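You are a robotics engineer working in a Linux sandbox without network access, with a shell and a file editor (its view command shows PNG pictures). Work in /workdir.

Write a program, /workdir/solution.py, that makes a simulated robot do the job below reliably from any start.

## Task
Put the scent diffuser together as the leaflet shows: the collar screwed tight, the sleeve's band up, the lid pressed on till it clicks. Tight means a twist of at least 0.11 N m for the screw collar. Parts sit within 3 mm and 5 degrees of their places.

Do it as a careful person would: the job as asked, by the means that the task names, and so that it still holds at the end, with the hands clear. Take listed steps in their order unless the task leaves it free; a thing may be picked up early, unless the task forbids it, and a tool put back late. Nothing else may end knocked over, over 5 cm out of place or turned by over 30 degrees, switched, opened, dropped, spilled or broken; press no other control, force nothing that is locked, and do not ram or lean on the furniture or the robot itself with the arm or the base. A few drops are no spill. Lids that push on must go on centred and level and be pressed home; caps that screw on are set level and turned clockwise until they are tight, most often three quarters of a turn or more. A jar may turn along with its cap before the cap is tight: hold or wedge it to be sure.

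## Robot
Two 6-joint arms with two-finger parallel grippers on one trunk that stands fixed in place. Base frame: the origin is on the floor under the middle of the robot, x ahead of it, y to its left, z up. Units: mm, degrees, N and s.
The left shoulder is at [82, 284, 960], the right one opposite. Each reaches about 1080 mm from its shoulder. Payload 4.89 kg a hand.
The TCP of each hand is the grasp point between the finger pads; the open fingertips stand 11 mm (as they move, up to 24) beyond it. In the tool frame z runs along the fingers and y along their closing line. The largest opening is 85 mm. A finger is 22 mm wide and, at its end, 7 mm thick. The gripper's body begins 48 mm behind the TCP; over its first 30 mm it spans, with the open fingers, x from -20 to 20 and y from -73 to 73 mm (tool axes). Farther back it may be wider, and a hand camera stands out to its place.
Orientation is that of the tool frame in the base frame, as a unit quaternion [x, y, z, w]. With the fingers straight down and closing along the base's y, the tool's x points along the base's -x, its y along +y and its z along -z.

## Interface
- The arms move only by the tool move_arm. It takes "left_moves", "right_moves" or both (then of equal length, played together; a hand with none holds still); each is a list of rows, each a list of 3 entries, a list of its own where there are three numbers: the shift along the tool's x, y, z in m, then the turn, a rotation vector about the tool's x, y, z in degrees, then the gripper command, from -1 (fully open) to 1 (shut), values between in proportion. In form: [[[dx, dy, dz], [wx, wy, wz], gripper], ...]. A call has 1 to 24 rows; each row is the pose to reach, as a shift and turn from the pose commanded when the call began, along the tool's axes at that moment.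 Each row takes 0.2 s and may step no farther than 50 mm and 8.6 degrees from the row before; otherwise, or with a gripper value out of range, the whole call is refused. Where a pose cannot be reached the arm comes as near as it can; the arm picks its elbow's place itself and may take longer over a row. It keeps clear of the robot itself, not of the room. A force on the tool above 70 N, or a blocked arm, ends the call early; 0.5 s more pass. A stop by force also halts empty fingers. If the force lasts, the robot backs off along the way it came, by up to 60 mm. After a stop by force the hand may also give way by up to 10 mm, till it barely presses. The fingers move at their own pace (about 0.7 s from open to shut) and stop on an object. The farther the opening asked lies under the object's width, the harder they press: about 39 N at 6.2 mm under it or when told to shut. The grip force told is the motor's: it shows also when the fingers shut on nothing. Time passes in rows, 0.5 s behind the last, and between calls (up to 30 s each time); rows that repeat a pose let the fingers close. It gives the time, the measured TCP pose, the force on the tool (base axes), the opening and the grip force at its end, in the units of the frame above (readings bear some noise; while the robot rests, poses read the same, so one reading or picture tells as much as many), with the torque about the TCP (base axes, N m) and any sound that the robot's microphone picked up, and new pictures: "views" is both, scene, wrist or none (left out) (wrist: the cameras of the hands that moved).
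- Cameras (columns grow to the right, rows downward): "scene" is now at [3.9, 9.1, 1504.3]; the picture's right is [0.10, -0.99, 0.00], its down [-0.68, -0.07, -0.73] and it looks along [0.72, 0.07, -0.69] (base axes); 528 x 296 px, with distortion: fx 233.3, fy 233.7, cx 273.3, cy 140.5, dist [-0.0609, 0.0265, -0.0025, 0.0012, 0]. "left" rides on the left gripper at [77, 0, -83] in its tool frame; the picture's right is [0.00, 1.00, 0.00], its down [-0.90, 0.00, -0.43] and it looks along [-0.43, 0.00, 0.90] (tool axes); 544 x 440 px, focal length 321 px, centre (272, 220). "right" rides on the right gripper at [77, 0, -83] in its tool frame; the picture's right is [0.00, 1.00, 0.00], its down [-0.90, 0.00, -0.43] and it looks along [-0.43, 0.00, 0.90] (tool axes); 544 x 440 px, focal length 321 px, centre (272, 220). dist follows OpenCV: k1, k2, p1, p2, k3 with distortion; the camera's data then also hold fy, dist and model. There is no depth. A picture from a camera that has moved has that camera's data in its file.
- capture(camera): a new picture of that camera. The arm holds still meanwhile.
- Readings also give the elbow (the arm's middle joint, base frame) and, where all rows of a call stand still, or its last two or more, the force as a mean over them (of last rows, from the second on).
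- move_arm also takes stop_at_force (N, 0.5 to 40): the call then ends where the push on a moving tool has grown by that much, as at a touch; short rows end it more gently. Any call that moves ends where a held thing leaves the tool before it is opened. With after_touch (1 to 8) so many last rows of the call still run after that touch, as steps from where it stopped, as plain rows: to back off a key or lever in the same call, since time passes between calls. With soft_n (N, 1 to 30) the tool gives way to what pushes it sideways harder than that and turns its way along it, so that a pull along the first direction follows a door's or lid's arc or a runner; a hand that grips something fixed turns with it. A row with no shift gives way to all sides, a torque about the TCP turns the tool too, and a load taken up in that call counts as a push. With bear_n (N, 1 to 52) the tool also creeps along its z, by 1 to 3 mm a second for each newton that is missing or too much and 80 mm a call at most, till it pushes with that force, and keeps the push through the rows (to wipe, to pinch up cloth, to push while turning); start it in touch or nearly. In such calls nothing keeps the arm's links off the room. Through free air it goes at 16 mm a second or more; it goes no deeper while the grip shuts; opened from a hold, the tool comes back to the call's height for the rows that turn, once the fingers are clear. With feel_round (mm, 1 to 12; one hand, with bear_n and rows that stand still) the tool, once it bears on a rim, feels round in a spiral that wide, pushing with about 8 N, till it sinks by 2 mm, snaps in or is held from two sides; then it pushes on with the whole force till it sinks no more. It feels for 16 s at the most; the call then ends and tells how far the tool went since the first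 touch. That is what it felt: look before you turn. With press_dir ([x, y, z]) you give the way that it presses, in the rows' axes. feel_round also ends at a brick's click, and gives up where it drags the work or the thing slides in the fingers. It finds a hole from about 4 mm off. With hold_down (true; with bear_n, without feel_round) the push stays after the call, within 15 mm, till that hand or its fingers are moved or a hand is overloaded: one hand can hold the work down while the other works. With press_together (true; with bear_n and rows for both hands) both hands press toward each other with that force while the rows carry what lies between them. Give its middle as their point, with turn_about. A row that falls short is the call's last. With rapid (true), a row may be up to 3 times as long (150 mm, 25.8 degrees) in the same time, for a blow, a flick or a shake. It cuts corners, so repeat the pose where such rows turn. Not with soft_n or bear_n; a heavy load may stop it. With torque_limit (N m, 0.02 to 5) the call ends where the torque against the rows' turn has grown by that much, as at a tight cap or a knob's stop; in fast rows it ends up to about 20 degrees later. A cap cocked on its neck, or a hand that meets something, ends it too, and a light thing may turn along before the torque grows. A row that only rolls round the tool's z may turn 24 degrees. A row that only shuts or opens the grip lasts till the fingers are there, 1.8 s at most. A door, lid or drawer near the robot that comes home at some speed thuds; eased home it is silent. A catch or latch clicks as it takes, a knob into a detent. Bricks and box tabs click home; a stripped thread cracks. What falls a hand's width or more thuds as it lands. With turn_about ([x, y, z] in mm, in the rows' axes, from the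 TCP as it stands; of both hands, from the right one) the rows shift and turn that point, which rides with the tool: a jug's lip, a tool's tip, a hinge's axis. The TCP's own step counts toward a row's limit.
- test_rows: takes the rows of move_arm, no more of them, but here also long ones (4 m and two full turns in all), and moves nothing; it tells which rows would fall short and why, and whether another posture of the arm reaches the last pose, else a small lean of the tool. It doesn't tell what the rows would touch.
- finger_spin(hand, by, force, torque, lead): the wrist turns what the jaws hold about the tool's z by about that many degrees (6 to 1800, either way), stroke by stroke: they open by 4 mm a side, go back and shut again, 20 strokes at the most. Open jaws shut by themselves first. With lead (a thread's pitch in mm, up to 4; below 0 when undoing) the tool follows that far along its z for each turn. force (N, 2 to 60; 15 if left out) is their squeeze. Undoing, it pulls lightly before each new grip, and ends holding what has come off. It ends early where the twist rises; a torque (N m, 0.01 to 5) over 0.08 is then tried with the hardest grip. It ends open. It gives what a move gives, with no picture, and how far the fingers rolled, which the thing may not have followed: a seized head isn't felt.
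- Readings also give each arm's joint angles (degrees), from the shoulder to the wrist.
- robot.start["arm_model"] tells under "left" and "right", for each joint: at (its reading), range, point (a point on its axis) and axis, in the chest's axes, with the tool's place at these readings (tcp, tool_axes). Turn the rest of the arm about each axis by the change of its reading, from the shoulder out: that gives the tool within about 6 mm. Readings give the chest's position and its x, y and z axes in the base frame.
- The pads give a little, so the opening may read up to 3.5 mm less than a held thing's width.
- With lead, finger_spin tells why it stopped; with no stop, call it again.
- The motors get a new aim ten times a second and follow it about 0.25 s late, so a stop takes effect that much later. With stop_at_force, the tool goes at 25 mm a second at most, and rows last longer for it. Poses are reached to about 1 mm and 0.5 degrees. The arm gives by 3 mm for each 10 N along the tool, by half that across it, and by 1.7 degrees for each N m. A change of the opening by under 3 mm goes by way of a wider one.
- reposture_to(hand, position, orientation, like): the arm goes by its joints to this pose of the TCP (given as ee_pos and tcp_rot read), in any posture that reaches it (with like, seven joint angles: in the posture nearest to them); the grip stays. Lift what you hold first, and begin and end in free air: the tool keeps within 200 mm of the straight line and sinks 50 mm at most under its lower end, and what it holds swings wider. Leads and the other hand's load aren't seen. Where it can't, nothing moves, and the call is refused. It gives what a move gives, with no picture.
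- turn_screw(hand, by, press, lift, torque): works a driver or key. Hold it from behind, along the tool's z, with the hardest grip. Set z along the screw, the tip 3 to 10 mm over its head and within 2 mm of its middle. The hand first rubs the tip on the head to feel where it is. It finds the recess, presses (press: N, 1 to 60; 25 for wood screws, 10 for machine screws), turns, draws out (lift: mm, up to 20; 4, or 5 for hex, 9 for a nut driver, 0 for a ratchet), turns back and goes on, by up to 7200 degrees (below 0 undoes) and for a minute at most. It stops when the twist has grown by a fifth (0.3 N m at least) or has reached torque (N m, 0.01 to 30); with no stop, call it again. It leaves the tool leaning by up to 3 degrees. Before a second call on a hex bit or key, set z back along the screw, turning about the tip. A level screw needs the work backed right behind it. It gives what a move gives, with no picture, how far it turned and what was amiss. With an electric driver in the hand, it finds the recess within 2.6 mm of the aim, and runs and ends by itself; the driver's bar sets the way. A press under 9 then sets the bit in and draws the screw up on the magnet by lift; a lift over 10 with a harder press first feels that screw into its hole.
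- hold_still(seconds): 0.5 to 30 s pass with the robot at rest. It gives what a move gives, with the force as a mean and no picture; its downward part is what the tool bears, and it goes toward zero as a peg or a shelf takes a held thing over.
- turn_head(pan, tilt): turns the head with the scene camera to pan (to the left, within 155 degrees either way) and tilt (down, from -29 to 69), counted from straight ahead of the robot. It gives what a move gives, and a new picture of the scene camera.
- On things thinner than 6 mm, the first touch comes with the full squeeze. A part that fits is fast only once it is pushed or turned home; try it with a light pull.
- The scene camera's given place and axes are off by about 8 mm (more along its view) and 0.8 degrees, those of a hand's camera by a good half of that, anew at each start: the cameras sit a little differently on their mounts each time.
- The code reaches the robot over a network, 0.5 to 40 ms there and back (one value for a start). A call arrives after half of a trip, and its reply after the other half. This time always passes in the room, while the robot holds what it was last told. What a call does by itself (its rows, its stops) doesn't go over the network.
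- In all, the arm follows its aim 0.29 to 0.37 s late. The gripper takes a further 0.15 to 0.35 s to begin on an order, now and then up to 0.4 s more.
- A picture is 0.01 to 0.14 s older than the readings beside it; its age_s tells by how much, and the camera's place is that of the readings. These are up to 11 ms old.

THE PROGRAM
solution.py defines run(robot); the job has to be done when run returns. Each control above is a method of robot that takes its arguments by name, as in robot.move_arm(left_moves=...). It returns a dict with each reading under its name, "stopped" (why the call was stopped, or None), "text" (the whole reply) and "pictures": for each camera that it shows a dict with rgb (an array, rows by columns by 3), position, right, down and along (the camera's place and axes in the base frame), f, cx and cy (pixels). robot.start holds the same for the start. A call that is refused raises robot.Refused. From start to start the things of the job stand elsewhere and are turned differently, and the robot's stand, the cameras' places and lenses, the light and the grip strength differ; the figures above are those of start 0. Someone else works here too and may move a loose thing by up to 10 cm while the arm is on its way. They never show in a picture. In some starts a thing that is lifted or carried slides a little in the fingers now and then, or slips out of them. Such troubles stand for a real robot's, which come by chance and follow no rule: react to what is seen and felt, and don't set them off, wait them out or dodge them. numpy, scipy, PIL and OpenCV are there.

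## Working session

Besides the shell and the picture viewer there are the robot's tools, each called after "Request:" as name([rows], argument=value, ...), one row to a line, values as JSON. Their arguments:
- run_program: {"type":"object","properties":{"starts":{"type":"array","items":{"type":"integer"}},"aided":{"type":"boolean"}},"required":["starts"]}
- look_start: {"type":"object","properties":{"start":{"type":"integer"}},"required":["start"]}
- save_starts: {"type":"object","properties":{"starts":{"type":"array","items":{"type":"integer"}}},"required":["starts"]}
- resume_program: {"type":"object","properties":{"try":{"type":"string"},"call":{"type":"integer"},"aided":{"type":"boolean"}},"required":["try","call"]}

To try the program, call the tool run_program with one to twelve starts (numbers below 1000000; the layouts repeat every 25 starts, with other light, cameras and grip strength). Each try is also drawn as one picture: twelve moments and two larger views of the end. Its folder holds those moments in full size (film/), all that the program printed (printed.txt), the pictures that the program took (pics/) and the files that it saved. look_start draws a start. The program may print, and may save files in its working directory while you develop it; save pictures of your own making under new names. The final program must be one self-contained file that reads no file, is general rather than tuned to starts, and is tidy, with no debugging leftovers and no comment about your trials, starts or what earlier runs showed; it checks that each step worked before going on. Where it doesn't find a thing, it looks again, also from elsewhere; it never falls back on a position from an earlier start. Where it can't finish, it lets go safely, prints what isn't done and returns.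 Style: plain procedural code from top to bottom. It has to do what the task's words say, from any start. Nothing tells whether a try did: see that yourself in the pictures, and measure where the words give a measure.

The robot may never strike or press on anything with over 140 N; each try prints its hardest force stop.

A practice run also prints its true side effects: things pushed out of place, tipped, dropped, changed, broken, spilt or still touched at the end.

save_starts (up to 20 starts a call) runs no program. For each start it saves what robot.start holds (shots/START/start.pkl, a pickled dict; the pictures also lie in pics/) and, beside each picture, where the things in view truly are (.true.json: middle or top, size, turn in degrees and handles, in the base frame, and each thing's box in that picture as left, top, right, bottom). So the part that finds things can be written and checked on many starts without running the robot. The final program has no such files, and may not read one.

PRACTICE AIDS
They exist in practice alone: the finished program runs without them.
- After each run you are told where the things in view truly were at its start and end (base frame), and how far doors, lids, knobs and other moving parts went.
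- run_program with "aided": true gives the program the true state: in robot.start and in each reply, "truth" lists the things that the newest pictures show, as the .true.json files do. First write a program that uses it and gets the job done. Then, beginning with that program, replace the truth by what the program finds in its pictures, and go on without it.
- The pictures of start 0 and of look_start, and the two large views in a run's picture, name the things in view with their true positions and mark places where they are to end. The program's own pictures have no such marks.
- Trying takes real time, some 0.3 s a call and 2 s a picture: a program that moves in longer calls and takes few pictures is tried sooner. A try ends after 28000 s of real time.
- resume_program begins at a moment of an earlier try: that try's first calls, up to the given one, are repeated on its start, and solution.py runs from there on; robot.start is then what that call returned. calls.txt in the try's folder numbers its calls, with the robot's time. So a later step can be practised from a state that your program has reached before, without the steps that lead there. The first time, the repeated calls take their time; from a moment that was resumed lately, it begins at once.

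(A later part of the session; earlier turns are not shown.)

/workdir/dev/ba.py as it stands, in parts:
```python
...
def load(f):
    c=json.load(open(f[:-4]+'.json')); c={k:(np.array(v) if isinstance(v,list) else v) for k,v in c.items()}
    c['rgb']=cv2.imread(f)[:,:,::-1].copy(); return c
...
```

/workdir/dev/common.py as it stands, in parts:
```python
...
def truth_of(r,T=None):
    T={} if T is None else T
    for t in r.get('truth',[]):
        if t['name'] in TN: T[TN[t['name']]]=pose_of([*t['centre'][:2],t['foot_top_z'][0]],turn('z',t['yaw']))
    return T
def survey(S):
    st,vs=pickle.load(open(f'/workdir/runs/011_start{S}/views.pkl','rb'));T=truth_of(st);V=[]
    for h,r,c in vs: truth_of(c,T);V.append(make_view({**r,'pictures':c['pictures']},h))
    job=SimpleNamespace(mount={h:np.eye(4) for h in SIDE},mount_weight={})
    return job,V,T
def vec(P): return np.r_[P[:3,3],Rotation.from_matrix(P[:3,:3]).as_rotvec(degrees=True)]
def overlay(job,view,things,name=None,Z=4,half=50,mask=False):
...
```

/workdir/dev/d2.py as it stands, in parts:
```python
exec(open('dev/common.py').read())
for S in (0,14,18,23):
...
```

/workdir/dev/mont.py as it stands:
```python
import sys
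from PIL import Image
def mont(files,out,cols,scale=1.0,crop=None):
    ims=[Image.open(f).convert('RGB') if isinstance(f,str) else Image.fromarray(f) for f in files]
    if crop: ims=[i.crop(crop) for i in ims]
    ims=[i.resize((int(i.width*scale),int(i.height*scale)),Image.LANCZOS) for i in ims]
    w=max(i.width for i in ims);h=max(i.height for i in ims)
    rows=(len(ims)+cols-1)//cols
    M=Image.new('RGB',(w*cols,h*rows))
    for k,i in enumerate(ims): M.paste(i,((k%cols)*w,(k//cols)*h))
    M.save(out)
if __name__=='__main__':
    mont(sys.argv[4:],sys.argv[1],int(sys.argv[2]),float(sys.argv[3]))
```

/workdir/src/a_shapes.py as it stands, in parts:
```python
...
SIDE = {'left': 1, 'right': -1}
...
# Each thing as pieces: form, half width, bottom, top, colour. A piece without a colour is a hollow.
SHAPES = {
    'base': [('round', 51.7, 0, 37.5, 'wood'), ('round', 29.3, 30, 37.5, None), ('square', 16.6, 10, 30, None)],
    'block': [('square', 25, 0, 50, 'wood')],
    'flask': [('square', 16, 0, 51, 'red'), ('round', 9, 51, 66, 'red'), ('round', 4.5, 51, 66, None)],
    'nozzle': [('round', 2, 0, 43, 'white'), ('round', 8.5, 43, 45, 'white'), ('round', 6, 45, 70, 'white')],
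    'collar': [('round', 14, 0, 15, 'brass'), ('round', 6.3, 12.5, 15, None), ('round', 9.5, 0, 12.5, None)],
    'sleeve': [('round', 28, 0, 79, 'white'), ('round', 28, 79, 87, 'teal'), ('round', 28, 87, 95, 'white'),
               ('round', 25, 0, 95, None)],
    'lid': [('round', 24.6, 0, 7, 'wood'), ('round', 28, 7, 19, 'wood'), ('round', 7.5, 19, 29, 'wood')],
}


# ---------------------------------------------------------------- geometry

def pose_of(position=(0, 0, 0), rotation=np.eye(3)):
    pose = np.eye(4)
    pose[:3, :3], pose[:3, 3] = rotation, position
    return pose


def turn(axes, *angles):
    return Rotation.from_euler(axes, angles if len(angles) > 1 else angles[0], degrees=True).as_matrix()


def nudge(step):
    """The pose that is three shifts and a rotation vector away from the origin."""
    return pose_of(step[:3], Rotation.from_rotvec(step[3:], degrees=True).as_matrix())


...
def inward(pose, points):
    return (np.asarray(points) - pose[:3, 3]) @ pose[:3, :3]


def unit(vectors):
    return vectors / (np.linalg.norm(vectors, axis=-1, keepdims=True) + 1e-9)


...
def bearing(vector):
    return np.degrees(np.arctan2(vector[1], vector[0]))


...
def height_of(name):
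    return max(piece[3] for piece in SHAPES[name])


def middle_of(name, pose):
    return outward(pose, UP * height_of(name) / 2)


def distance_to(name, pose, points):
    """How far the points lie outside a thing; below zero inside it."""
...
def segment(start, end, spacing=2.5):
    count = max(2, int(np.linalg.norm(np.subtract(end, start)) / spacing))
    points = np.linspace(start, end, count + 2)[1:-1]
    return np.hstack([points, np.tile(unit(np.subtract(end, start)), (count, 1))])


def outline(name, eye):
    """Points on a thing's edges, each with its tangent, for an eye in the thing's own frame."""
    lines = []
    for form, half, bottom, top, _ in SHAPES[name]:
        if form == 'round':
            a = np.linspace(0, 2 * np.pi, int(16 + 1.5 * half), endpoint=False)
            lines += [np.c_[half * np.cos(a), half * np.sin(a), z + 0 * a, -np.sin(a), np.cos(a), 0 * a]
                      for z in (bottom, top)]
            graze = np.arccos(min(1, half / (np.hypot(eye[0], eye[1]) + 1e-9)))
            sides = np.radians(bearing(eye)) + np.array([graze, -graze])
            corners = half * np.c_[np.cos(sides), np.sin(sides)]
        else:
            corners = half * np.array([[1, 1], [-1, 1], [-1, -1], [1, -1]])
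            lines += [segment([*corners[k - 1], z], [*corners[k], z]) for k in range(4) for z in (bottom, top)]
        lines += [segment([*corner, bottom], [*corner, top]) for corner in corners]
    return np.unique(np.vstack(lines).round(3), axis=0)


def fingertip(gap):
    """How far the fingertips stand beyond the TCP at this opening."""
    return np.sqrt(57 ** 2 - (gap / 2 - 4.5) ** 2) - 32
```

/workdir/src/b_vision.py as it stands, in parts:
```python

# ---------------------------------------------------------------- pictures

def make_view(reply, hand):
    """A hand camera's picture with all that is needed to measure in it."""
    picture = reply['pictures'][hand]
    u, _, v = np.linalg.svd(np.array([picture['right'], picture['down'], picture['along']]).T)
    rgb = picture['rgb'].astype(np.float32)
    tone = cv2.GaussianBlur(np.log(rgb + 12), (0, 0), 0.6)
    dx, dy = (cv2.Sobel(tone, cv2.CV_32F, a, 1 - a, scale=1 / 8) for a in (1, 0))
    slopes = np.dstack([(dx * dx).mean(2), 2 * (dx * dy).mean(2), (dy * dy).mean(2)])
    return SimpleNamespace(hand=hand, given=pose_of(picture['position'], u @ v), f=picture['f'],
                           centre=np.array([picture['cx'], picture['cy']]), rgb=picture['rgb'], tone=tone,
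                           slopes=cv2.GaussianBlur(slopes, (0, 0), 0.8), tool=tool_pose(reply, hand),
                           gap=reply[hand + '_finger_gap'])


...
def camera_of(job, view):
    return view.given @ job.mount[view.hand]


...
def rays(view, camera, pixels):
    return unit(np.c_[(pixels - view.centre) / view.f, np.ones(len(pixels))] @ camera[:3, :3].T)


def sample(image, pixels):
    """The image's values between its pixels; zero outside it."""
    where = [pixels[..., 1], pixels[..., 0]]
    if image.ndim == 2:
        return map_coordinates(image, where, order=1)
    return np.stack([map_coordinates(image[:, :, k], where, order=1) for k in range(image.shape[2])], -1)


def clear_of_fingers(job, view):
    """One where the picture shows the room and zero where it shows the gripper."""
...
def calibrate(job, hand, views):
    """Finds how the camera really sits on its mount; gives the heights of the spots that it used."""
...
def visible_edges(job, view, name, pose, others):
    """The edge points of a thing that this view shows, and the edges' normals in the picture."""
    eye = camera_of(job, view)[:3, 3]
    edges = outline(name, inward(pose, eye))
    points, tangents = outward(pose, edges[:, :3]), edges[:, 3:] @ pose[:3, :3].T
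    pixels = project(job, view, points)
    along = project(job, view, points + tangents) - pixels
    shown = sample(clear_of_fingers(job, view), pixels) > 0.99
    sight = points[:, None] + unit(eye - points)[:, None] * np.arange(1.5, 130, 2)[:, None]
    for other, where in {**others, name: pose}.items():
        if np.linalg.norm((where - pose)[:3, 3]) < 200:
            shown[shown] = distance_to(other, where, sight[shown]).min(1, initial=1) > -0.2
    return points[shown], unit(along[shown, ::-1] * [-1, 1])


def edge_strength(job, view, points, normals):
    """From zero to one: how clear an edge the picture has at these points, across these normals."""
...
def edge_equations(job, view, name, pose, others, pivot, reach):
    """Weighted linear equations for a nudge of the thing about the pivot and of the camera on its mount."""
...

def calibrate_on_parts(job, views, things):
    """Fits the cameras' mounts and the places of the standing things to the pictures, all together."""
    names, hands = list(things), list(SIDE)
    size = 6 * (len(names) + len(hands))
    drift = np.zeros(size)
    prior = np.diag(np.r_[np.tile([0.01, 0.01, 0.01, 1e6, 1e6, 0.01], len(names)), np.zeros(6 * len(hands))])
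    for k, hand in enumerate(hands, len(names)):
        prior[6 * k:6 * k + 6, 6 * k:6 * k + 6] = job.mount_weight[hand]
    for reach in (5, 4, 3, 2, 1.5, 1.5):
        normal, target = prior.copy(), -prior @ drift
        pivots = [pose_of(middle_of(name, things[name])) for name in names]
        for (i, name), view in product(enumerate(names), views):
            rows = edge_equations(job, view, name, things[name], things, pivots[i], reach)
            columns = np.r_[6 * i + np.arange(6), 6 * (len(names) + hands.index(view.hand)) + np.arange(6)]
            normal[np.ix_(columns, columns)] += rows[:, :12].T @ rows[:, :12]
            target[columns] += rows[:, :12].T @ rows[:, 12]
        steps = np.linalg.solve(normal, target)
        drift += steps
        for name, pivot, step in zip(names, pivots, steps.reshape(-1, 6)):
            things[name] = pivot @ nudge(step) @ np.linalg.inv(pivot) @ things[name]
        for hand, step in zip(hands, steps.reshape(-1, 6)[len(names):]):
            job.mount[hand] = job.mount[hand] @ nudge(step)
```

```bash
cd /workdir; cat > dev/d3.py <<'E'
exec(open('dev/common.py').read())
def run(S,free,hand):
    job,V,T=survey(S)
    for v in V: v.tone=cv2.GaussianBlur(v.rgb.astype(np.float32)/100,(0,0),.6)
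    for h in SIDE: calibrate(job,h,V);job.mount_weight[h]*=1e-3
    V=[v for v in V if v.hand==hand]
    E=dict(T);calibrate_on_parts(job,V,E);names=sorted(E)
    A=[];N=6*len(names)
    for v in V:
        for i,n in enumerate(names):
            P,Nn=visible_edges(job,v,n,E[n],E);rows=edge_equations(job,v,n,E[n],E,E[n],1.5)
            a=np.zeros((len(P),N+6+len(names)+1));a[:,6*i:6*i+6]=rows[:,:6]
            a[:,N:N+6]=rows[:,6:12]
            a[:,N+6+i]=(rows[:,:3]*inward(E[n],P)).sum(1)/100
            a[:,-1]=rows[:,12];A.append(a)
    A=np.vstack(A);pr=np.r_[np.tile([.001,.001,.001,1e6,1e6,.01],len(names)),[.001]*6,[.001 if free else 1e6]*len(names)]
    H=A[:,:-1].T@A[:,:-1]+np.diag(pr);x=np.linalg.solve(H,A[:,:-1].T@A[:,-1])
    res=A[:,-1]-A[:,:-1]@x
    D=np.array([(E[n]@nudge(x[6*i:6*i+6])-T[n])[:3,3] for i,n in enumerate(names)])
    print(S,hand,free,'rms %.3f'%res.std(),'mean',D.mean(0),'sd',D.std(0),vec(job.mount[hand]@nudge(x[N:N+6])),(np.sqrt(np.diag(np.linalg.inv(H)))[N:N+3]*.3).round(2),x[N+6:].round(1) if free else '')
for S in (0,14,18,23):
    for h in SIDE:
        for free in(0,1): run(S,free,h)
E
python3 dev/d3.py
```

```text
0 left 0 rms 0.252 mean [ 1.44  0.13 -2.02] sd [0.51 0.8  0.77] [0.34 3.25 3.95 0.44 0.31 0.6 ] [0.09 0.1  0.06] 
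0 left 1 rms 0.241 mean [ 1.17  0.36 -0.95] sd [0.38 0.55 0.77] [-0.13  2.93  4.28  0.37  0.37  0.59] [0.1  0.1  0.06] [-0.4 -0.8 -2.1 -1.2 -1.3 -1.4 -0.3]
0 right 0 rms 0.256 mean [ 1.78  0.23 -2.12] sd [0.23 0.56 0.52] [-3.34 -1.13 -4.15 -0.07  0.22  0.9 ] [0.07 0.07 0.05] 
0 right 1 rms 0.244 mean [ 1.49  0.08 -0.93] sd [0.25 0.32 0.71] [-2.94 -1.22 -3.88 -0.13  0.18  0.9 ] [0.08 0.07 0.05] [-0.4 -0.7 -1.8 -1.6 -1.3 -1.5 -0.2]
14 left 0 rms 0.250 mean [-0.59  0.09 -1.34] sd [0.58 0.8  0.76] [ 4.23  0.1   9.15  0.61  0.3  -0.49] [0.08 0.09 0.05] 
14 left 1 rms 0.239 mean [-0.79  0.22 -0.4 ] sd [0.41 0.59 0.86] [ 3.75 -0.25  9.44  0.53  0.35 -0.5 ] [0.09 0.1  0.05] [-0.5 -0.7 -2.2 -1.2 -0.7 -1.7 -0. ]
14 right 0 rms 0.253 mean [ 0.14  1.64 -1.78] sd [0.67 0.88 0.7 ] [-3.82  0.17  6.7   0.18 -0.14 -0.02] [0.1  0.1  0.06] 
14 right 1 rms 0.237 mean [-0.16  1.51 -0.63] sd [0.39 0.57 0.78] [-3.14 -0.39  7.11  0.06 -0.22 -0.01] [0.11 0.1  0.06] [-0.5 -0.8 -2.4 -1.8 -1.7 -1.8 -0.1]
18 left 0 rms 0.247 mean [0.29 0.41 0.05] sd [0.39 0.45 0.32] [-0.88  8.31  6.37  0.05 -0.12 -0.69] [0.07 0.08 0.04] 
18 left 1 rms 0.237 mean [0.09 0.61 0.82] sd [0.3  0.34 0.42] [-0.96  8.14  6.6   0.01 -0.11 -0.7 ] [0.07 0.08 0.05] [-0.3 -0.7 -0.9 -1.1 -1.1 -1.5 -0.3]
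18 right 0 rms 0.231 mean [ 1.54 -0.1  -1.79] sd [0.54 0.67 0.5 ] [-0.51 -1.91  1.16  0.2   0.33 -0.2 ] [0.07 0.08 0.05] 
18 right 1 rms 0.225 mean [ 1.39 -0.19 -1.03] sd [0.38 0.55 0.45] [-0.35 -2.05  1.29  0.16  0.31 -0.2 ] [0.07 0.08 0.05] [-0.3 -0.5 -2.  -1.8 -0.6 -0.8 -0.1]
23 left 0 rms 0.264 mean [ 1.97  0.13 -1.14] sd [0.95 0.42 0.53] [ 2.17  2.37  1.55 -0.11 -0.07  0.1 ] [0.08 0.08 0.05] 
23 left 1 rms 0.247 mean [1.45 0.22 0.28] sd [0.53 0.36 0.34] [ 1.62  2.07  1.85 -0.2  -0.01  0.09] [0.09 0.08 0.05] [-0.4 -1.1 -1.9 -1.9 -1.5 -2.1 -0.4]
23 right 0 rms 0.263 mean [ 1.69 -0.55 -1.11] sd [0.79 0.46 0.48] [ 1.41 -6.51  0.91  0.   -0.59  0.39] [0.08 0.09 0.05] 
23 right 1 rms 0.254 mean [ 1.32 -0.83 -0.01] sd [0.5  0.3  0.43] [ 1.74 -6.75  1.16 -0.07 -0.62  0.4 ] [0.08 0.09 0.06] [-0.2 -0.6 -1.2 -1.6 -0.8 -1.6 -0.4]
```

```bash
cd /workdir; cat >> dev/common.py <<'E'
CAM=pose_of([77,0,-83],turn('yz',25.45,0).T@np.array([[0,-1,0],[1,0,0],[0,0,1.]]))
def fileview(f,gap=85):
    import json
    c=json.load(open(f[:-4]+'.json'));c['rgb']=np.array(Image.open(f).convert('RGB'));h='left' if 'left' in f else 'right'
    T=pose_of(c['position'],np.array([c['right'],c['down'],c['along']]).T)@np.linalg.inv(CAM)
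    return make_view({'pictures':{h:c},h+'_ee_pos':T[:3,3],h+'_tcp_rot':Rotation.from_matrix(T[:3,:3]).as_quat(),h+'_finger_gap':gap},h)
E
python3 - <<'E'
import re
s=open('/workdir/src/b_vision.py').read()
a=s.index('def calibrate_on_parts')
s=s[:a]+'''def calibrate_on_parts(job, hand, views, things):
    """Fits a camera's mount and the places of the standing things to its pictures, all together."""
    size = 6 * len(things) + 6
    drift = np.zeros(size)
    prior = np.diag(np.tile([0.01, 0.01, 0.01, 1e6, 1e6, 0.01], len(things) + 1))
    prior[-6:, -6:] = job.mount_weight[hand]
    for reach in (5, 4, 3, 2, 1.5, 1.5):
        normal, target = prior.copy(), -prior @ drift
        pivots = [pose_of(middle_of(name, pose)) for name, pose in things.items()]
        for (k, name), view in product(enumerate(things), views):
            rows = edge_equations(job, view, name, things[name], things, pivots[k], reach)
            columns = np.r_[6 * k:6 * k + 6, size - 6:size]
            normal[np.ix_(columns, columns)] += rows[:, :12].T @ rows[:, :12]
            target[columns] += rows[:, :12].T @ rows[:, 12]
        steps = np.linalg.solve(normal, target)
        drift += steps
        for name, pivot, step in zip(things, pivots, steps.reshape(-1, 6)):
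            things[name] = pivot @ nudge(step) @ np.linalg.inv(pivot) @ things[name]
        job.mount[hand] = job.mount[hand] @ nudge(steps[-6:])
'''
s=s.replace('''    tone = cv2.GaussianBlur(np.log(rgb + 12), (0, 0), 0.6)
''','''    tone = cv2.GaussianBlur(rgb, (0, 0), 0.6) / (cv2.GaussianBlur(rgb.mean(2), (0, 0), 8)[..., None] + 15)
''')
open('/workdir/src/b_vision.py','w').write(s)
s=open('/workdir/src/a_shapes.py').read()
s=s.replace("""('round', 7.5, 19, 29, 'wood')],
}
""","""('round', 7.5, 21, 29, 'wood'),
            ('round', 12, 21, 21, 'wood'), ('round', 3, 29, 29, None)],
}
LABEL = 13, 24, 46  # half width, bottom and top of the label on each face of the flask
""")
s=s.replace("""    return np.unique(np.vstack""","""    if name == 'flask':
        half, bottom, top = LABEL
        for quarter in range(4):
            corners = np.array([[16, -half, bottom], [16, half, bottom], [16, half, top], [16, -half, top]])
            corners = corners @ turn('z', 90 * quarter)
            lines += [segment(corners[k - 1], corners[k], 2) for k in range(4)]
    return np.unique(np.vstack""").replace("for corner in corners]\n    if","for corner in corners if top - bottom > 3]\n    if")
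open('/workdir/src/a_shapes.py','w').write(s)
E
cat > dev/d4.py <<'E'
exec(open('dev/common.py').read())
sets=[]
for S in (0,14,18,23):
    job,V,T=survey(S)
    for h in SIDE:
        W=[v for v in V if v.hand==h];calibrate(job,h,W);E=dict(T);calibrate_on_parts(job,h,W,E);sets.append((job,h,W,E))
st=pickle.load(open('shots/1/start.pkl','rb'));T={}
import json
for f in glob.glob('shots/1/pics/*.true.json'):
    t=json.load(open(f));truth_of({'truth':t if isinstance(t,list) else t['things']},T)
W=[fileview(f) for f in sorted(glob.glob('runs/004_start1/pics/*right.png'))]
job=SimpleNamespace(mount={h:np.eye(4) for h in SIDE},mount_weight={});calibrate(job,'right',W);E=dict(T);calibrate_on_parts(job,'right',W,E);sets.append((job,'right',W,E))
print(vec(job.mount['right']),*['%s %s'%(n[:2],(E[n]-T[n])[:3,3].round(1)) for n in sorted(T)])
pickle.dump(sets,open('/tmp/sets.pkl','wb'))
mont([overlay(job,W[k],E,n,Z=Z,half=200//Z) for n,Z,ks in(('base',2,(10,11,12)),('flask',3,(13,14,15)),('collar',5,(16,17)),('lid',3,(19,20)),('sleeve',2,(25,)),('nozzle',4,(23,))) for k in ks],'dev/m.png',4)
E
python3 dev/d4.py
```

```text
[ 2.02 -0.52  5.3   0.14  0.59 -0.37] ba [ 0.1  0.2 -0.5] co [0.7 0.4 0.1] fl [-0.2  0.4  0.1] li [ 0.2 -0.6 -0.2] sl [ 0.5  0.  -0.6]Traceback (most recent call last):
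  File "/workdir/dev/d4.py", line 15, in <module>
    mont([overlay(job,W[k],E,n,Z=Z,half=200//Z) for n,Z,ks in(('base',2,(10,11,12)),('flask',3,(13,14,15)),('collar',5,(16,17)),('lid',3,(19,20)),('sleeve',2,(25,)),('nozzle',4,(23,))) for k in ks],'dev/m.png',4)
          ~~~~~~~^^^^^^^^^^^^^^^^^^^^^^^^^^^^^^
  File "<string>", line 22, in overlay
KeyError: 'nozzle'
```

View /workdir/dev/m.png

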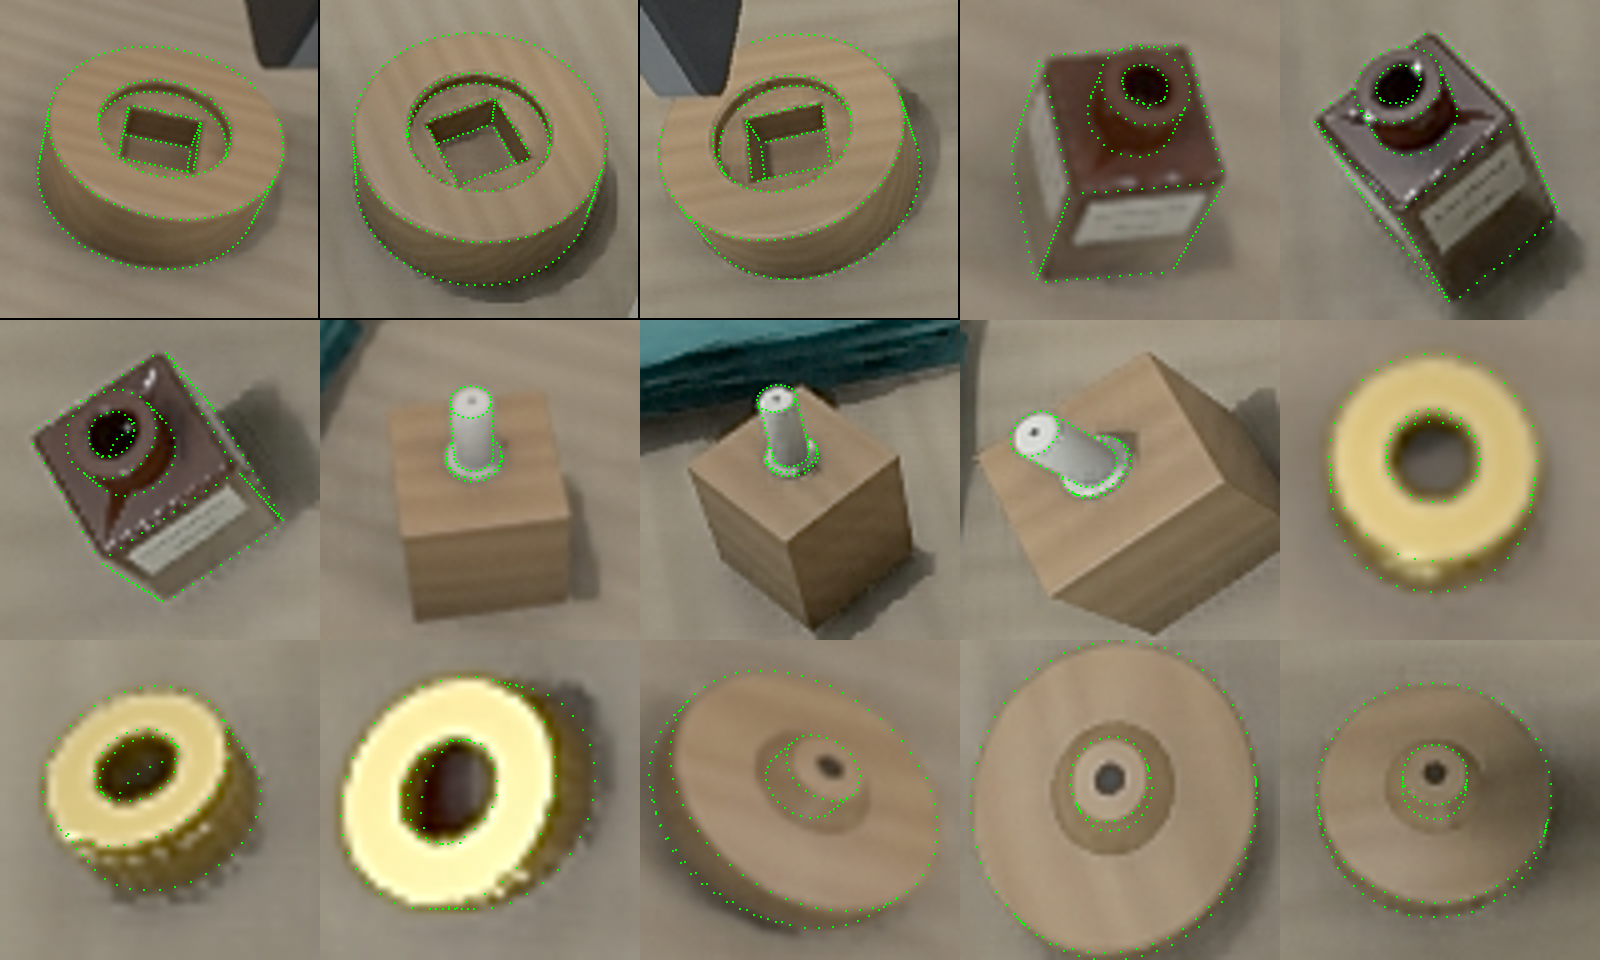

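```bash
cd /workdir; sed -i "s/^W=\[fileview/T['nozzle']=pose_of([859,62,747]);T['block']=pose_of([859,62,740],turn('z',-2))\nW=[fileview/" dev/d4.py; python3 dev/d4.py
cat > dev/d5.py <<'E'
exec(open('dev/common.py').read())
sets=pickle.load(open('/tmp/sets.pkl','rb'))
ids={};blocks=[]
def ident(n,L):
    out=[]
    for x,y,z in L:
        key=None
        for form,half,b,t,c in SHAPES[n]:
            r=np.hypot(x,y) if form=='round' else max(abs(x),abs(y))
            if abs(r-half)<.02:
                d=unit(np.array([x,y,0])) if form=='round' else np.array([np.sign(x)*(abs(x)>half-.02),np.sign(y)*(abs(y)>half-.02),0])
                for zz in(b,t):
                    if abs(z-zz)<.02: key=(n,form,half,zz)
                if key is None and b<z<t:
                    key=(n,form,half,'side')
                    if n=='flask' and form=='square' and min(abs(x),abs(y))<15.9:
                        if abs(z-LABEL[1])<.02 or abs(z-LABEL[2])<.02: key=(n,'label',0,round(z,1));d=d*0
                        else: key=(n,'label',1,'side');d=np.array([np.sign(x)*(abs(x)<15.9),np.sign(y)*(abs(y)<15.9),0])
                if key: break
        out.append((ids.setdefault(key,len(ids)),d))
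    return out
M=160;Hs=np.zeros((M,M));gs=np.zeros(M);cnt=np.zeros(M//2);wt=np.zeros(M//2)
for job,h,W,E in sets:
    names=sorted(E);N=3*len(names)+7;A=[]
    z0=np.median([E[n][2,3] for n in names if n!='nozzle'])
    for v in W:
        for i,n in enumerate(names):
            P,Nn=visible_edges(job,v,n,E[n],E);rows=edge_equations(job,v,n,E[n],E,E[n],2)
            if not len(P): continue
            a=np.zeros((len(P),N+M+1));a[:,3*i:3*i+3]=rows[:,[0,1,5]];a[:,N-7]=rows[:,2];a[:,N-6:N]=rows[:,6:12]
            a[:,-1]=rows[:,12]+rows[:,2]*(E[n][2,3]-z0-7*(n=='nozzle'))
            st=edge_strength(job,v,P,Nn)
            for j,(k,d) in enumerate(ident(n,inward(E[n],P))): a[j,N+2*k]=rows[j,:3]@d;a[j,N+2*k+1]=rows[j,2];cnt[k]+=1;wt[k]+=st[j]
            A.append(a)
    A=np.vstack(A);H=A[:,:-1].T@A[:,:-1];g=A[:,:-1].T@A[:,-1];K=np.linalg.inv(H[:N,:N]+1e-3*np.eye(N))
    Hs+=H[N:,N:]-H[N:,:N]@K@H[:N,N:];gs+=g[N:]-H[N:,:N]@K@g[:N]
pr=np.ones(M)*1.
for k,i in ids.items():
    if k and k[0] in('sleeve','collar','nozzle','block','flask') and k[3]==height_of(k[0]): pr[2*i+1]=300
x=np.linalg.solve(Hs+np.diag(pr),gs)
for k in sorted(ids,key=str):
    i=ids[k]
    if cnt[i]>40: print(k,int(cnt[i]),'%.2f'%(wt[i]/cnt[i]),x[2*i:2*i+2])
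E
python3 dev/d5.py
```

```text
[ 1.51 -0.7   5.43  0.15  0.6  -0.37] ba [-0.  -0.3 -0.7] bl [ 0.6 -0.7 -0.5] co [ 0.5 -0.1  0. ] fl [-0.3 -0.1 -0.1] li [ 0.  -1.  -0.4] no [ 0.2 -0.7 -0. ] sl [ 0.4 -0.4 -0.9]
('base', 'round', 29.3, 'side') 245 0.87 [ 0.02 -0.  ]
('base', 'round', 29.3, 30) 1553 0.91 [-0.12 -0.06]
('base', 'round', 29.3, 37.5) 2960 0.87 [-0.27 -0.79]
('base', 'round', 51.7, 'side') 1612 0.74 [-0. -0.]
('base', 'round', 51.7, 0) 2255 0.82 [0.22 1.03]
('base', 'round', 51.7, 37.5) 4727 0.72 [-0.19 -0.27]
('base', 'square', 16.6, 'side') 472 0.62 [0.08 0.  ]
('base', 'square', 16.6, 10) 1055 0.74 [0.08 0.51]
('base', 'square', 16.6, 30) 2589 0.92 [-0.02 -0.63]
('block', 'square', 25, 'side') 2537 0.66 [-0.26 -0.  ]
('block', 'square', 25, 0) 1701 0.76 [-0.26  0.69]
('block', 'square', 25, 50) 3008 0.72 [-0.06 -0.07]
('collar', 'round', 14, 'side') 547 0.89 [-0.33 -0.  ]
('collar', 'round', 14, 0) 899 0.88 [-0.02  0.62]
('collar', 'round', 14, 15) 1716 0.92 [-0.41 -0.  ]
('collar', 'round', 6.3, 12.5) 687 0.95 [-0.23  2.15]
('collar', 'round', 6.3, 15) 1161 0.99 [-0.2   0.11]
('collar', 'round', 9.5, 0) 229 0.52 [ 0.67 -0.6 ]
('flask', 'label', 0, np.float64(24.0)) 1226 0.88 [0.   0.94]
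('flask', 'label', 0, np.float64(46.0)) 1302 0.95 [0.   0.41]
('flask', 'label', 1, 'side') 2092 0.87 [-0.33  0.  ]
('flask', 'round', 4.5, 'side') 105 0.75 [0.13 0.  ]
('flask', 'round', 4.5, 51) 130 0.42 [ 0.29 -0.89]
('flask', 'round', 4.5, 66) 1042 0.92 [0.15 0.02]
('flask', 'round', 9, 'side') 573 0.49 [-0.12  0.  ]
('flask', 'round', 9, 51) 789 0.69 [-0.17  0.51]
('flask', 'round', 9, 66) 1377 0.76 [-0.09  0.05]
('flask', 'square', 16, 'side') 2882 0.74 [-0.32  0.  ]
('flask', 'square', 16, 0) 1139 0.71 [-0.38  0.78]
('flask', 'square', 16, 51) 2123 0.87 [-0.08 -0.03]
('lid', 'round', 12, 21) 1550 0.78 [-0.08  0.28]
('lid', 'round', 24.6, 0) 470 0.68 [0.03 0.14]
('lid', 'round', 28, 'side') 380 0.81 [-0.48  0.  ]
('lid', 'round', 28, 19) 2828 0.72 [-0.37 -0.3 ]
('lid', 'round', 28, 7) 1340 0.75 [-0.29 -0.25]
('lid', 'round', 3, 29) 998 0.95 [-0.31  0.52]
('lid', 'round', 7.5, 'side') 291 0.71 [-0.65  0.  ]
('lid', 'round', 7.5, 21) 741 0.38 [-0.65 -0.9 ]
('lid', 'round', 7.5, 29) 1335 0.75 [-0.45 -0.02]
('nozzle', 'round', 6, 'side') 700 0.79 [-0.1 -0. ]
('nozzle', 'round', 6, 45) 533 0.80 [-0.14  0.45]
('nozzle', 'round', 6, 70) 851 0.84 [-0.53  0.05]
('nozzle', 'round', 8.5, 43) 605 0.89 [-0.15  0.81]
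('nozzle', 'round', 8.5, 45) 783 0.85 [0.17 0.24]
('sleeve', 'round', 25, 'side') 106 0.98 [-0.2 -0. ]
('sleeve', 'round', 25, 0) 92 0.83 [0.11 0.15]
('sleeve', 'round', 25, 95) 1832 0.97 [-0.23 -0.18]
('sleeve', 'round', 28, 'side') 3052 0.76 [-0.05 -0.  ]
('sleeve', 'round', 28, 0) 1384 0.62 [-0.32  0.12]
('sleeve', 'round', 28, 79) 1121 0.92 [ 0.02 -0.4 ]
('sleeve', 'round', 28, 87) 1098 0.93 [-0.1  -0.84]
('sleeve', 'round', 28, 95) 2035 0.96 [0.07 0.01]
```

View /workdir/dev/m.png

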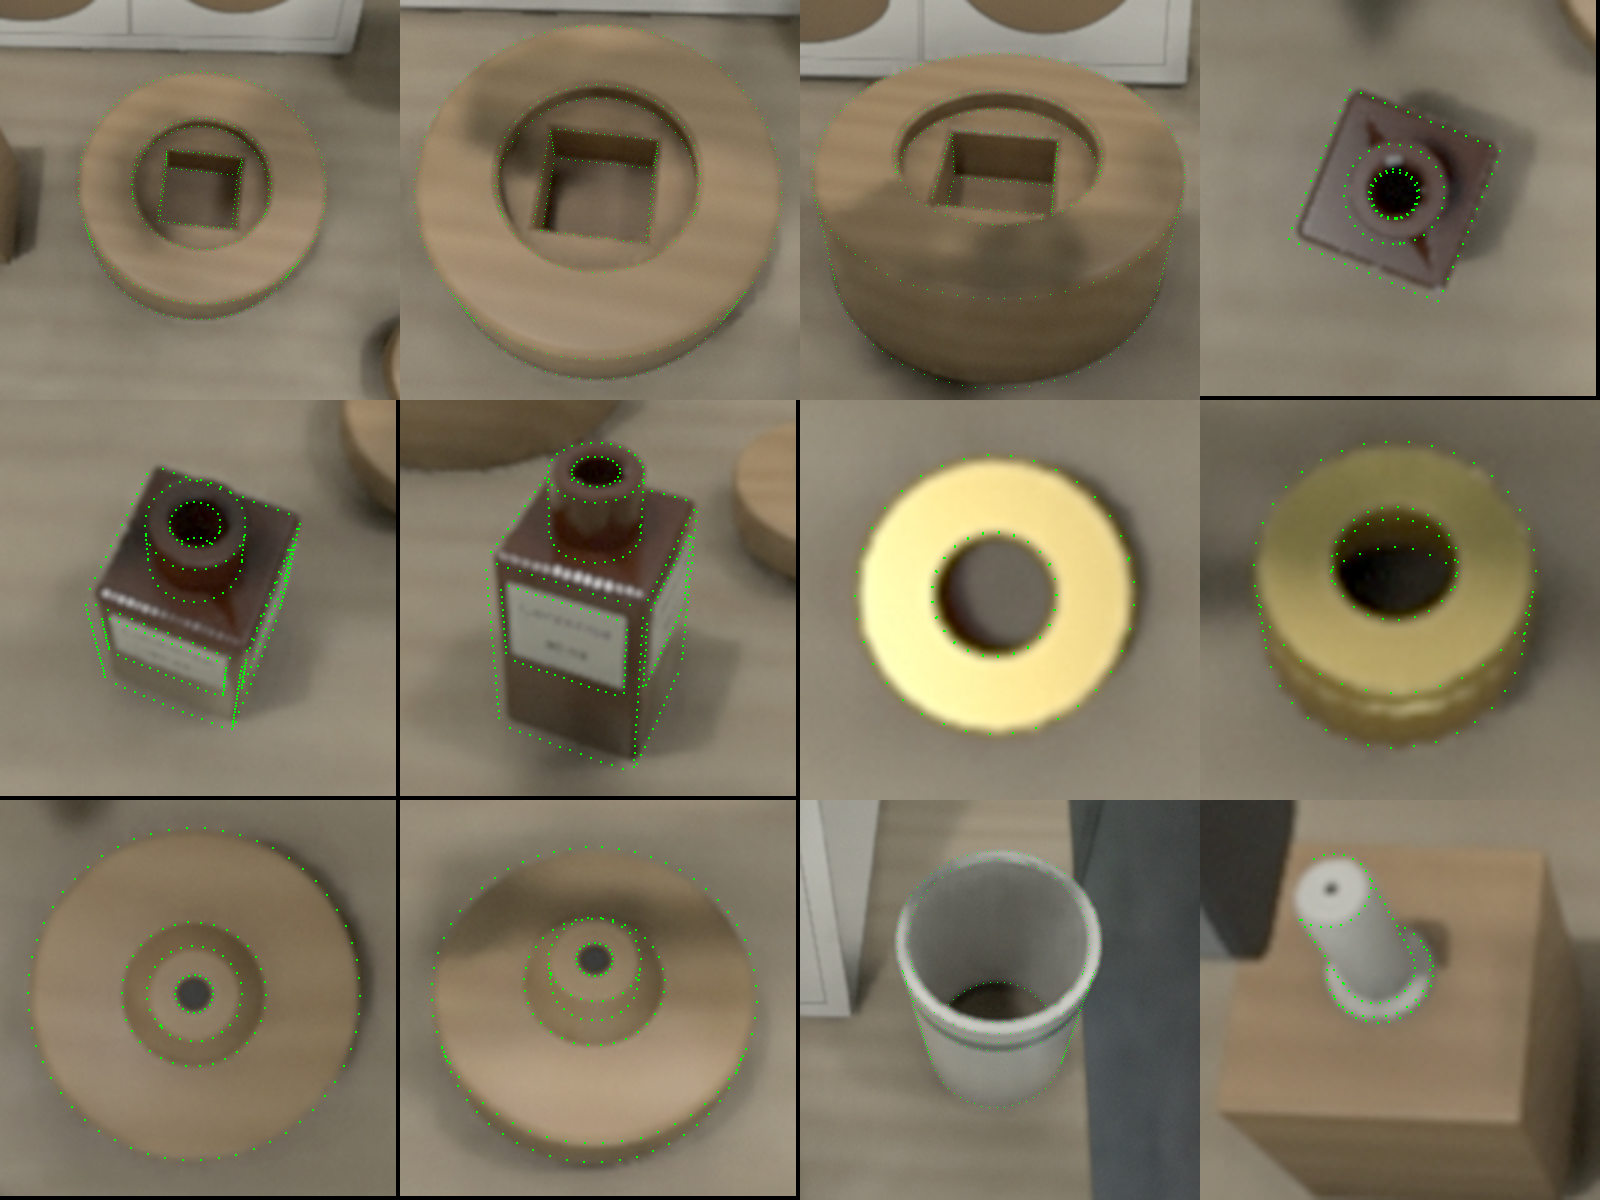

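```bash
cd /workdir; python3 - <<'E'
s=open('/workdir/src/a_shapes.py').read()
a=s.index('SHAPES = {');b=s.index('# -------')
s=s[:a]+'''SHAPES = {
    'base': [('round', 51.7, 0, 37.5, 'wood'), ('round', 29.2, 29.5, 38, None), ('square', 16.7, 10, 30, None)],
    'block': [('square', 24.8, 0, 50, 'wood')],
    'flask': [('square', 15.7, 0, 51, 'red'), ('round', 8.9, 51, 66, 'red')],
    'nozzle': [('round', 2, 0, 43, 'white'), ('round', 8.5, 43, 45, 'white'), ('round', 5.9, 45, 70, 'white')],
    'collar': [('round', 13.7, 0, 15, 'brass'), ('round', 6.1, 0, 16, None), ('round', 9.5, -1, 12, None)],
    'sleeve': [('round', 28, 0, 78.5, 'white'), ('round', 28, 78.5, 86.2, 'teal'), ('round', 28, 86.2, 95, 'white'),
               ('round', 24.8, -1, 96, None)],
    'lid': [('round', 24.6, 0, 7, 'wood'), ('round', 27.6, 7, 19, 'wood'), ('round', 7, 19, 29, 'wood')],
}
# The rims that show as edges in a picture: form, half width, height.
RIMS = {
    'base': [('round', 51.9, 1), ('round', 51.5, 37.3), ('round', 29, 36.8), ('round', 29.2, 29.9),
             ('square', 16.6, 29.4), ('square', 16.7, 10.5)],
    'block': [('square', 24.8, 0.7), ('square', 24.9, 50)],
    'flask': [('square', 15.6, 0.8), ('square', 15.9, 51), ('round', 8.9, 51.5), ('round', 8.9, 66), ('round', 4.6, 66)],
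    'nozzle': [('round', 8.4, 43.5), ('round', 8.6, 45.2), ('round', 5.5, 70), ('round', 1.2, 70)],
    'collar': [('round', 13.9, 0.6), ('round', 9.5, 0), ('round', 13.6, 15), ('round', 6.1, 15)],
    'sleeve': [('round', 27.8, 0), ('round', 25, 0), ('round', 28, 78.5), ('round', 28, 86.2), ('round', 28, 95),
               ('round', 24.8, 94.8)],
    'lid': [('round', 24.6, 0), ('round', 27.7, 6.8), ('round', 27.6, 18.7), ('round', 11.9, 21.3), ('round', 7, 29),
            ('round', 2.7, 29.4)],
}
LABEL = 12.6, 25, 46.4  # half width, bottom and top of the label on each face of the flask


'''+s[b:]
a=s.index('def outline');b=s.index('def fingertip')
s=s[:a]+'''def polygon(corners):
    return [segment(corners[k - 1], corners[k]) for k in range(len(corners))]


def outline(name, eye):
    """Points on a thing's edges, each with its tangent, for an eye in the thing's own frame."""
    square = np.array([[1, 1], [-1, 1], [-1, -1], [1, -1]])
    lines = []
    for form, half, z in RIMS[name]:
        if form == 'round':
            a = np.linspace(0, 2 * np.pi, int(8 + 2.5 * half), endpoint=False)
            lines.append(np.c_[half * np.cos(a), half * np.sin(a), z + 0 * a, -np.sin(a), np.cos(a), 0 * a])
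        else:
            lines += polygon(np.c_[half * square, [z] * 4])
    for form, half, bottom, top, colour in SHAPES[name]:
        graze = np.arccos(min(1, half / (np.hypot(eye[0], eye[1]) + 1e-9)))
        sides = np.radians(bearing(eye)) + np.array([graze, -graze])
        corners = half * (np.c_[np.cos(sides), np.sin(sides)] if form == 'round' else square)
        if colour and top - bottom > 3:
            lines += [segment([*corner, bottom], [*corner, top]) for corner in corners]
    if name == 'flask':
        half, bottom, top = LABEL
        label = np.array([[16, -half, bottom], [16, half, bottom], [16, half, top], [16, -half, top]])
        lines += [line for quarter in range(4) for line in polygon(label @ turn('z', 90 * quarter))]
    return np.vstack(lines)


'''+s[b:]
s=s.replace("return max(piece[3] for piece in SHAPES[name])","return max(top for _, _, _, top, colour in SHAPES[name] if colour)")
open('/workdir/src/a_shapes.py','w').write(s)
s=open('/workdir/src/b_vision.py').read()
s=s.replace("np.arange(1.5, 130, 2)","np.arange(2, 130, 1.6)").replace("> -0.2\n","> -0.4\n")
open('/workdir/src/b_vision.py','w').write(s)
E
python3 dev/d4.py
cat > dev/d6.py <<'E'
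exec(open('dev/common.py').read())
sets=pickle.load(open('/tmp/sets.pkl','rb'))
def render(job,v,E,step=2):
    H,W=v.rgb.shape[:2];px=np.mgrid[0:W:step,0:H:step].reshape(2,-1).T.astype(float)
    cam=camera_of(job,v);d=rays(v,cam,px);o=cam[:3,3];lab=np.full(len(px),'',object);depth=np.full(len(px),1e9)
    for n,P in E.items():
        c=middle_of(n,P);t0=(c-o)@d.T;near=np.where(np.linalg.norm(o+d*t0[:,None]-c,axis=1)<75)[0]
        t=t0[near,None]+np.arange(-70,70,1.);X=o+d[near,None]*t[...,None];ins=distance_to(n,P,X)<-1.2
        hit=ins.any(1);k=ins.argmax(1);tt=t[np.arange(len(near)),k];L=inward(P,X[np.arange(len(near)),k])
        name=np.full(len(near),n,object)
        if n=='sleeve': name[(L[:,2]>77.5)&(L[:,2]<83.5)&(np.hypot(L[:,0],L[:,1])>26)]='band'
        if n=='flask': name[(L[:,2]>45)]='flasktop'
        ok=hit&(tt<depth[near]);lab[near[ok]]=name[ok];depth[near[ok]]=tt[ok]
    X=o+d*((E['base'][2,3]-o[2])/d[:,2:])
    dm=np.min([distance_to(n,P,X+[0,0,2]) for n,P in E.items()],0);cen=np.mean([P[:3,3] for P in E.values()],0)
    lab[(lab=='')&(dm>6)&(np.linalg.norm(X-cen,axis=1)<110)]='table'
    ok=(lab!='')&(sample(clear_of_fingers(job,v),px)>.99);px=px[ok].astype(int)
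    return cv2.GaussianBlur(v.rgb.astype(np.float32),(0,0),1)[px[:,1],px[:,0]],lab[ok]
def feat(c): l=np.log(c+8.);return np.stack([l[...,0]-l[...,1],l[...,1]-l[...,2],l.mean(-1)],-1)
panels=[];data=[]
for job,h,W,E in sets:
    C,L=map(np.concatenate,zip(*[render(job,v,E) for v in W[:12]]));F=feat(C);ref=np.median(F[L=='table'],0);print(h,ref);data.append((F-ref,L))
F,L=map(np.concatenate,zip(*data));pickle.dump((F,L),open('/tmp/col.pkl','wb'))
cols={'table':(128,128,128),'base':(255,128,0),'block':(200,90,0),'lid':(255,180,90),'flask':(90,0,90),'flasktop':(255,0,0),'collar':(200,200,0),'sleeve':(0,0,255),'nozzle':(0,200,255),'band':(0,160,0)}
ims=[]
for a,b,ra,rb in((0,1,(-.6,.9),(-.5,1.1)),(0,2,(-.6,.9),(-2,1)),(1,2,(-.5,1.1),(-2,1))):
    im=np.full((540,540,3),255,np.uint8)
    for n,c in cols.items():
        f=F[L==n];f=f[np.random.permutation(len(f))[:2500]]
        x=((f[:,a]-ra[0])/(ra[1]-ra[0])*539).clip(0,539).astype(int);y=539-((f[:,b]-rb[0])/(rb[1]-rb[0])*539).clip(0,539).astype(int);im[y,x]=c
    ims.append(im)
mont(ims,'dev/m.png',3)
for n in cols: f=F[L==n];print(n,len(f),*np.percentile(f,[10,50,90],axis=0).T)
E
python3 dev/d6.py
```

```text
[ 1.92 -0.82  5.29  0.15  0.59 -0.37] ba [-0.2  0.  -0.5] bl [ 0.2 -0.4 -0.5] co [ 0.4  0.2 -0.2] fl [-0.2  0.1 -0.1] li [-0.1 -0.6 -0.4] no [ 0.  -0.4  0. ] sl [ 0.1 -0.1 -0.4]
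left [0.12 0.19 4.66]
right [0.08 0.18 4.62]
left [0.13 0.23 4.49]
right [0.12 0.23 4.62]
left [0.06 0.18 4.35]
right [0.08 0.18 4.31]
left [0.11 0.23 4.7 ]
right [0.17 0.27 4.56]
right [0.09 0.2  4.61]
table 141963 [-0.01  0.    0.01] [-0.02  0.    0.02] [-0.17  0.    0.11]
base 67005 [0.09 0.12 0.15] [0.07 0.14 0.21] [-0.78 -0.17  0.06]
block 20151 [0.1  0.13 0.16] [0.11 0.16 0.24] [-0.78 -0.27  0.04]
lid 19794 [0.08 0.11 0.14] [0.06 0.12 0.18] [-0.3  -0.    0.17]
flask 5500 [-0.06  0.01  0.14] [-0.07  0.    0.12] [-1.09 -0.41  0.06]
flasktop 6242 [0.07 0.21 0.47] [-0.13 -0.02  0.16] [-1.54 -0.87 -0.46]
collar 2976 [-0.01  0.06  0.15] [0.3 0.4 0.6] [-0.65  0.05  0.63]
sleeve 32102 [-0.11 -0.08 -0.05] [-0.13 -0.1  -0.06] [-0.31 -0.02  0.31]
nozzle 1259 [-0.1  -0.09 -0.06] [-0.14 -0.12 -0.08] [-0.1   0.25  0.59]
band 1903 [-0.27 -0.12 -0.08] [-0.13 -0.11 -0.07] [-0.56 -0.24  0.07]
```

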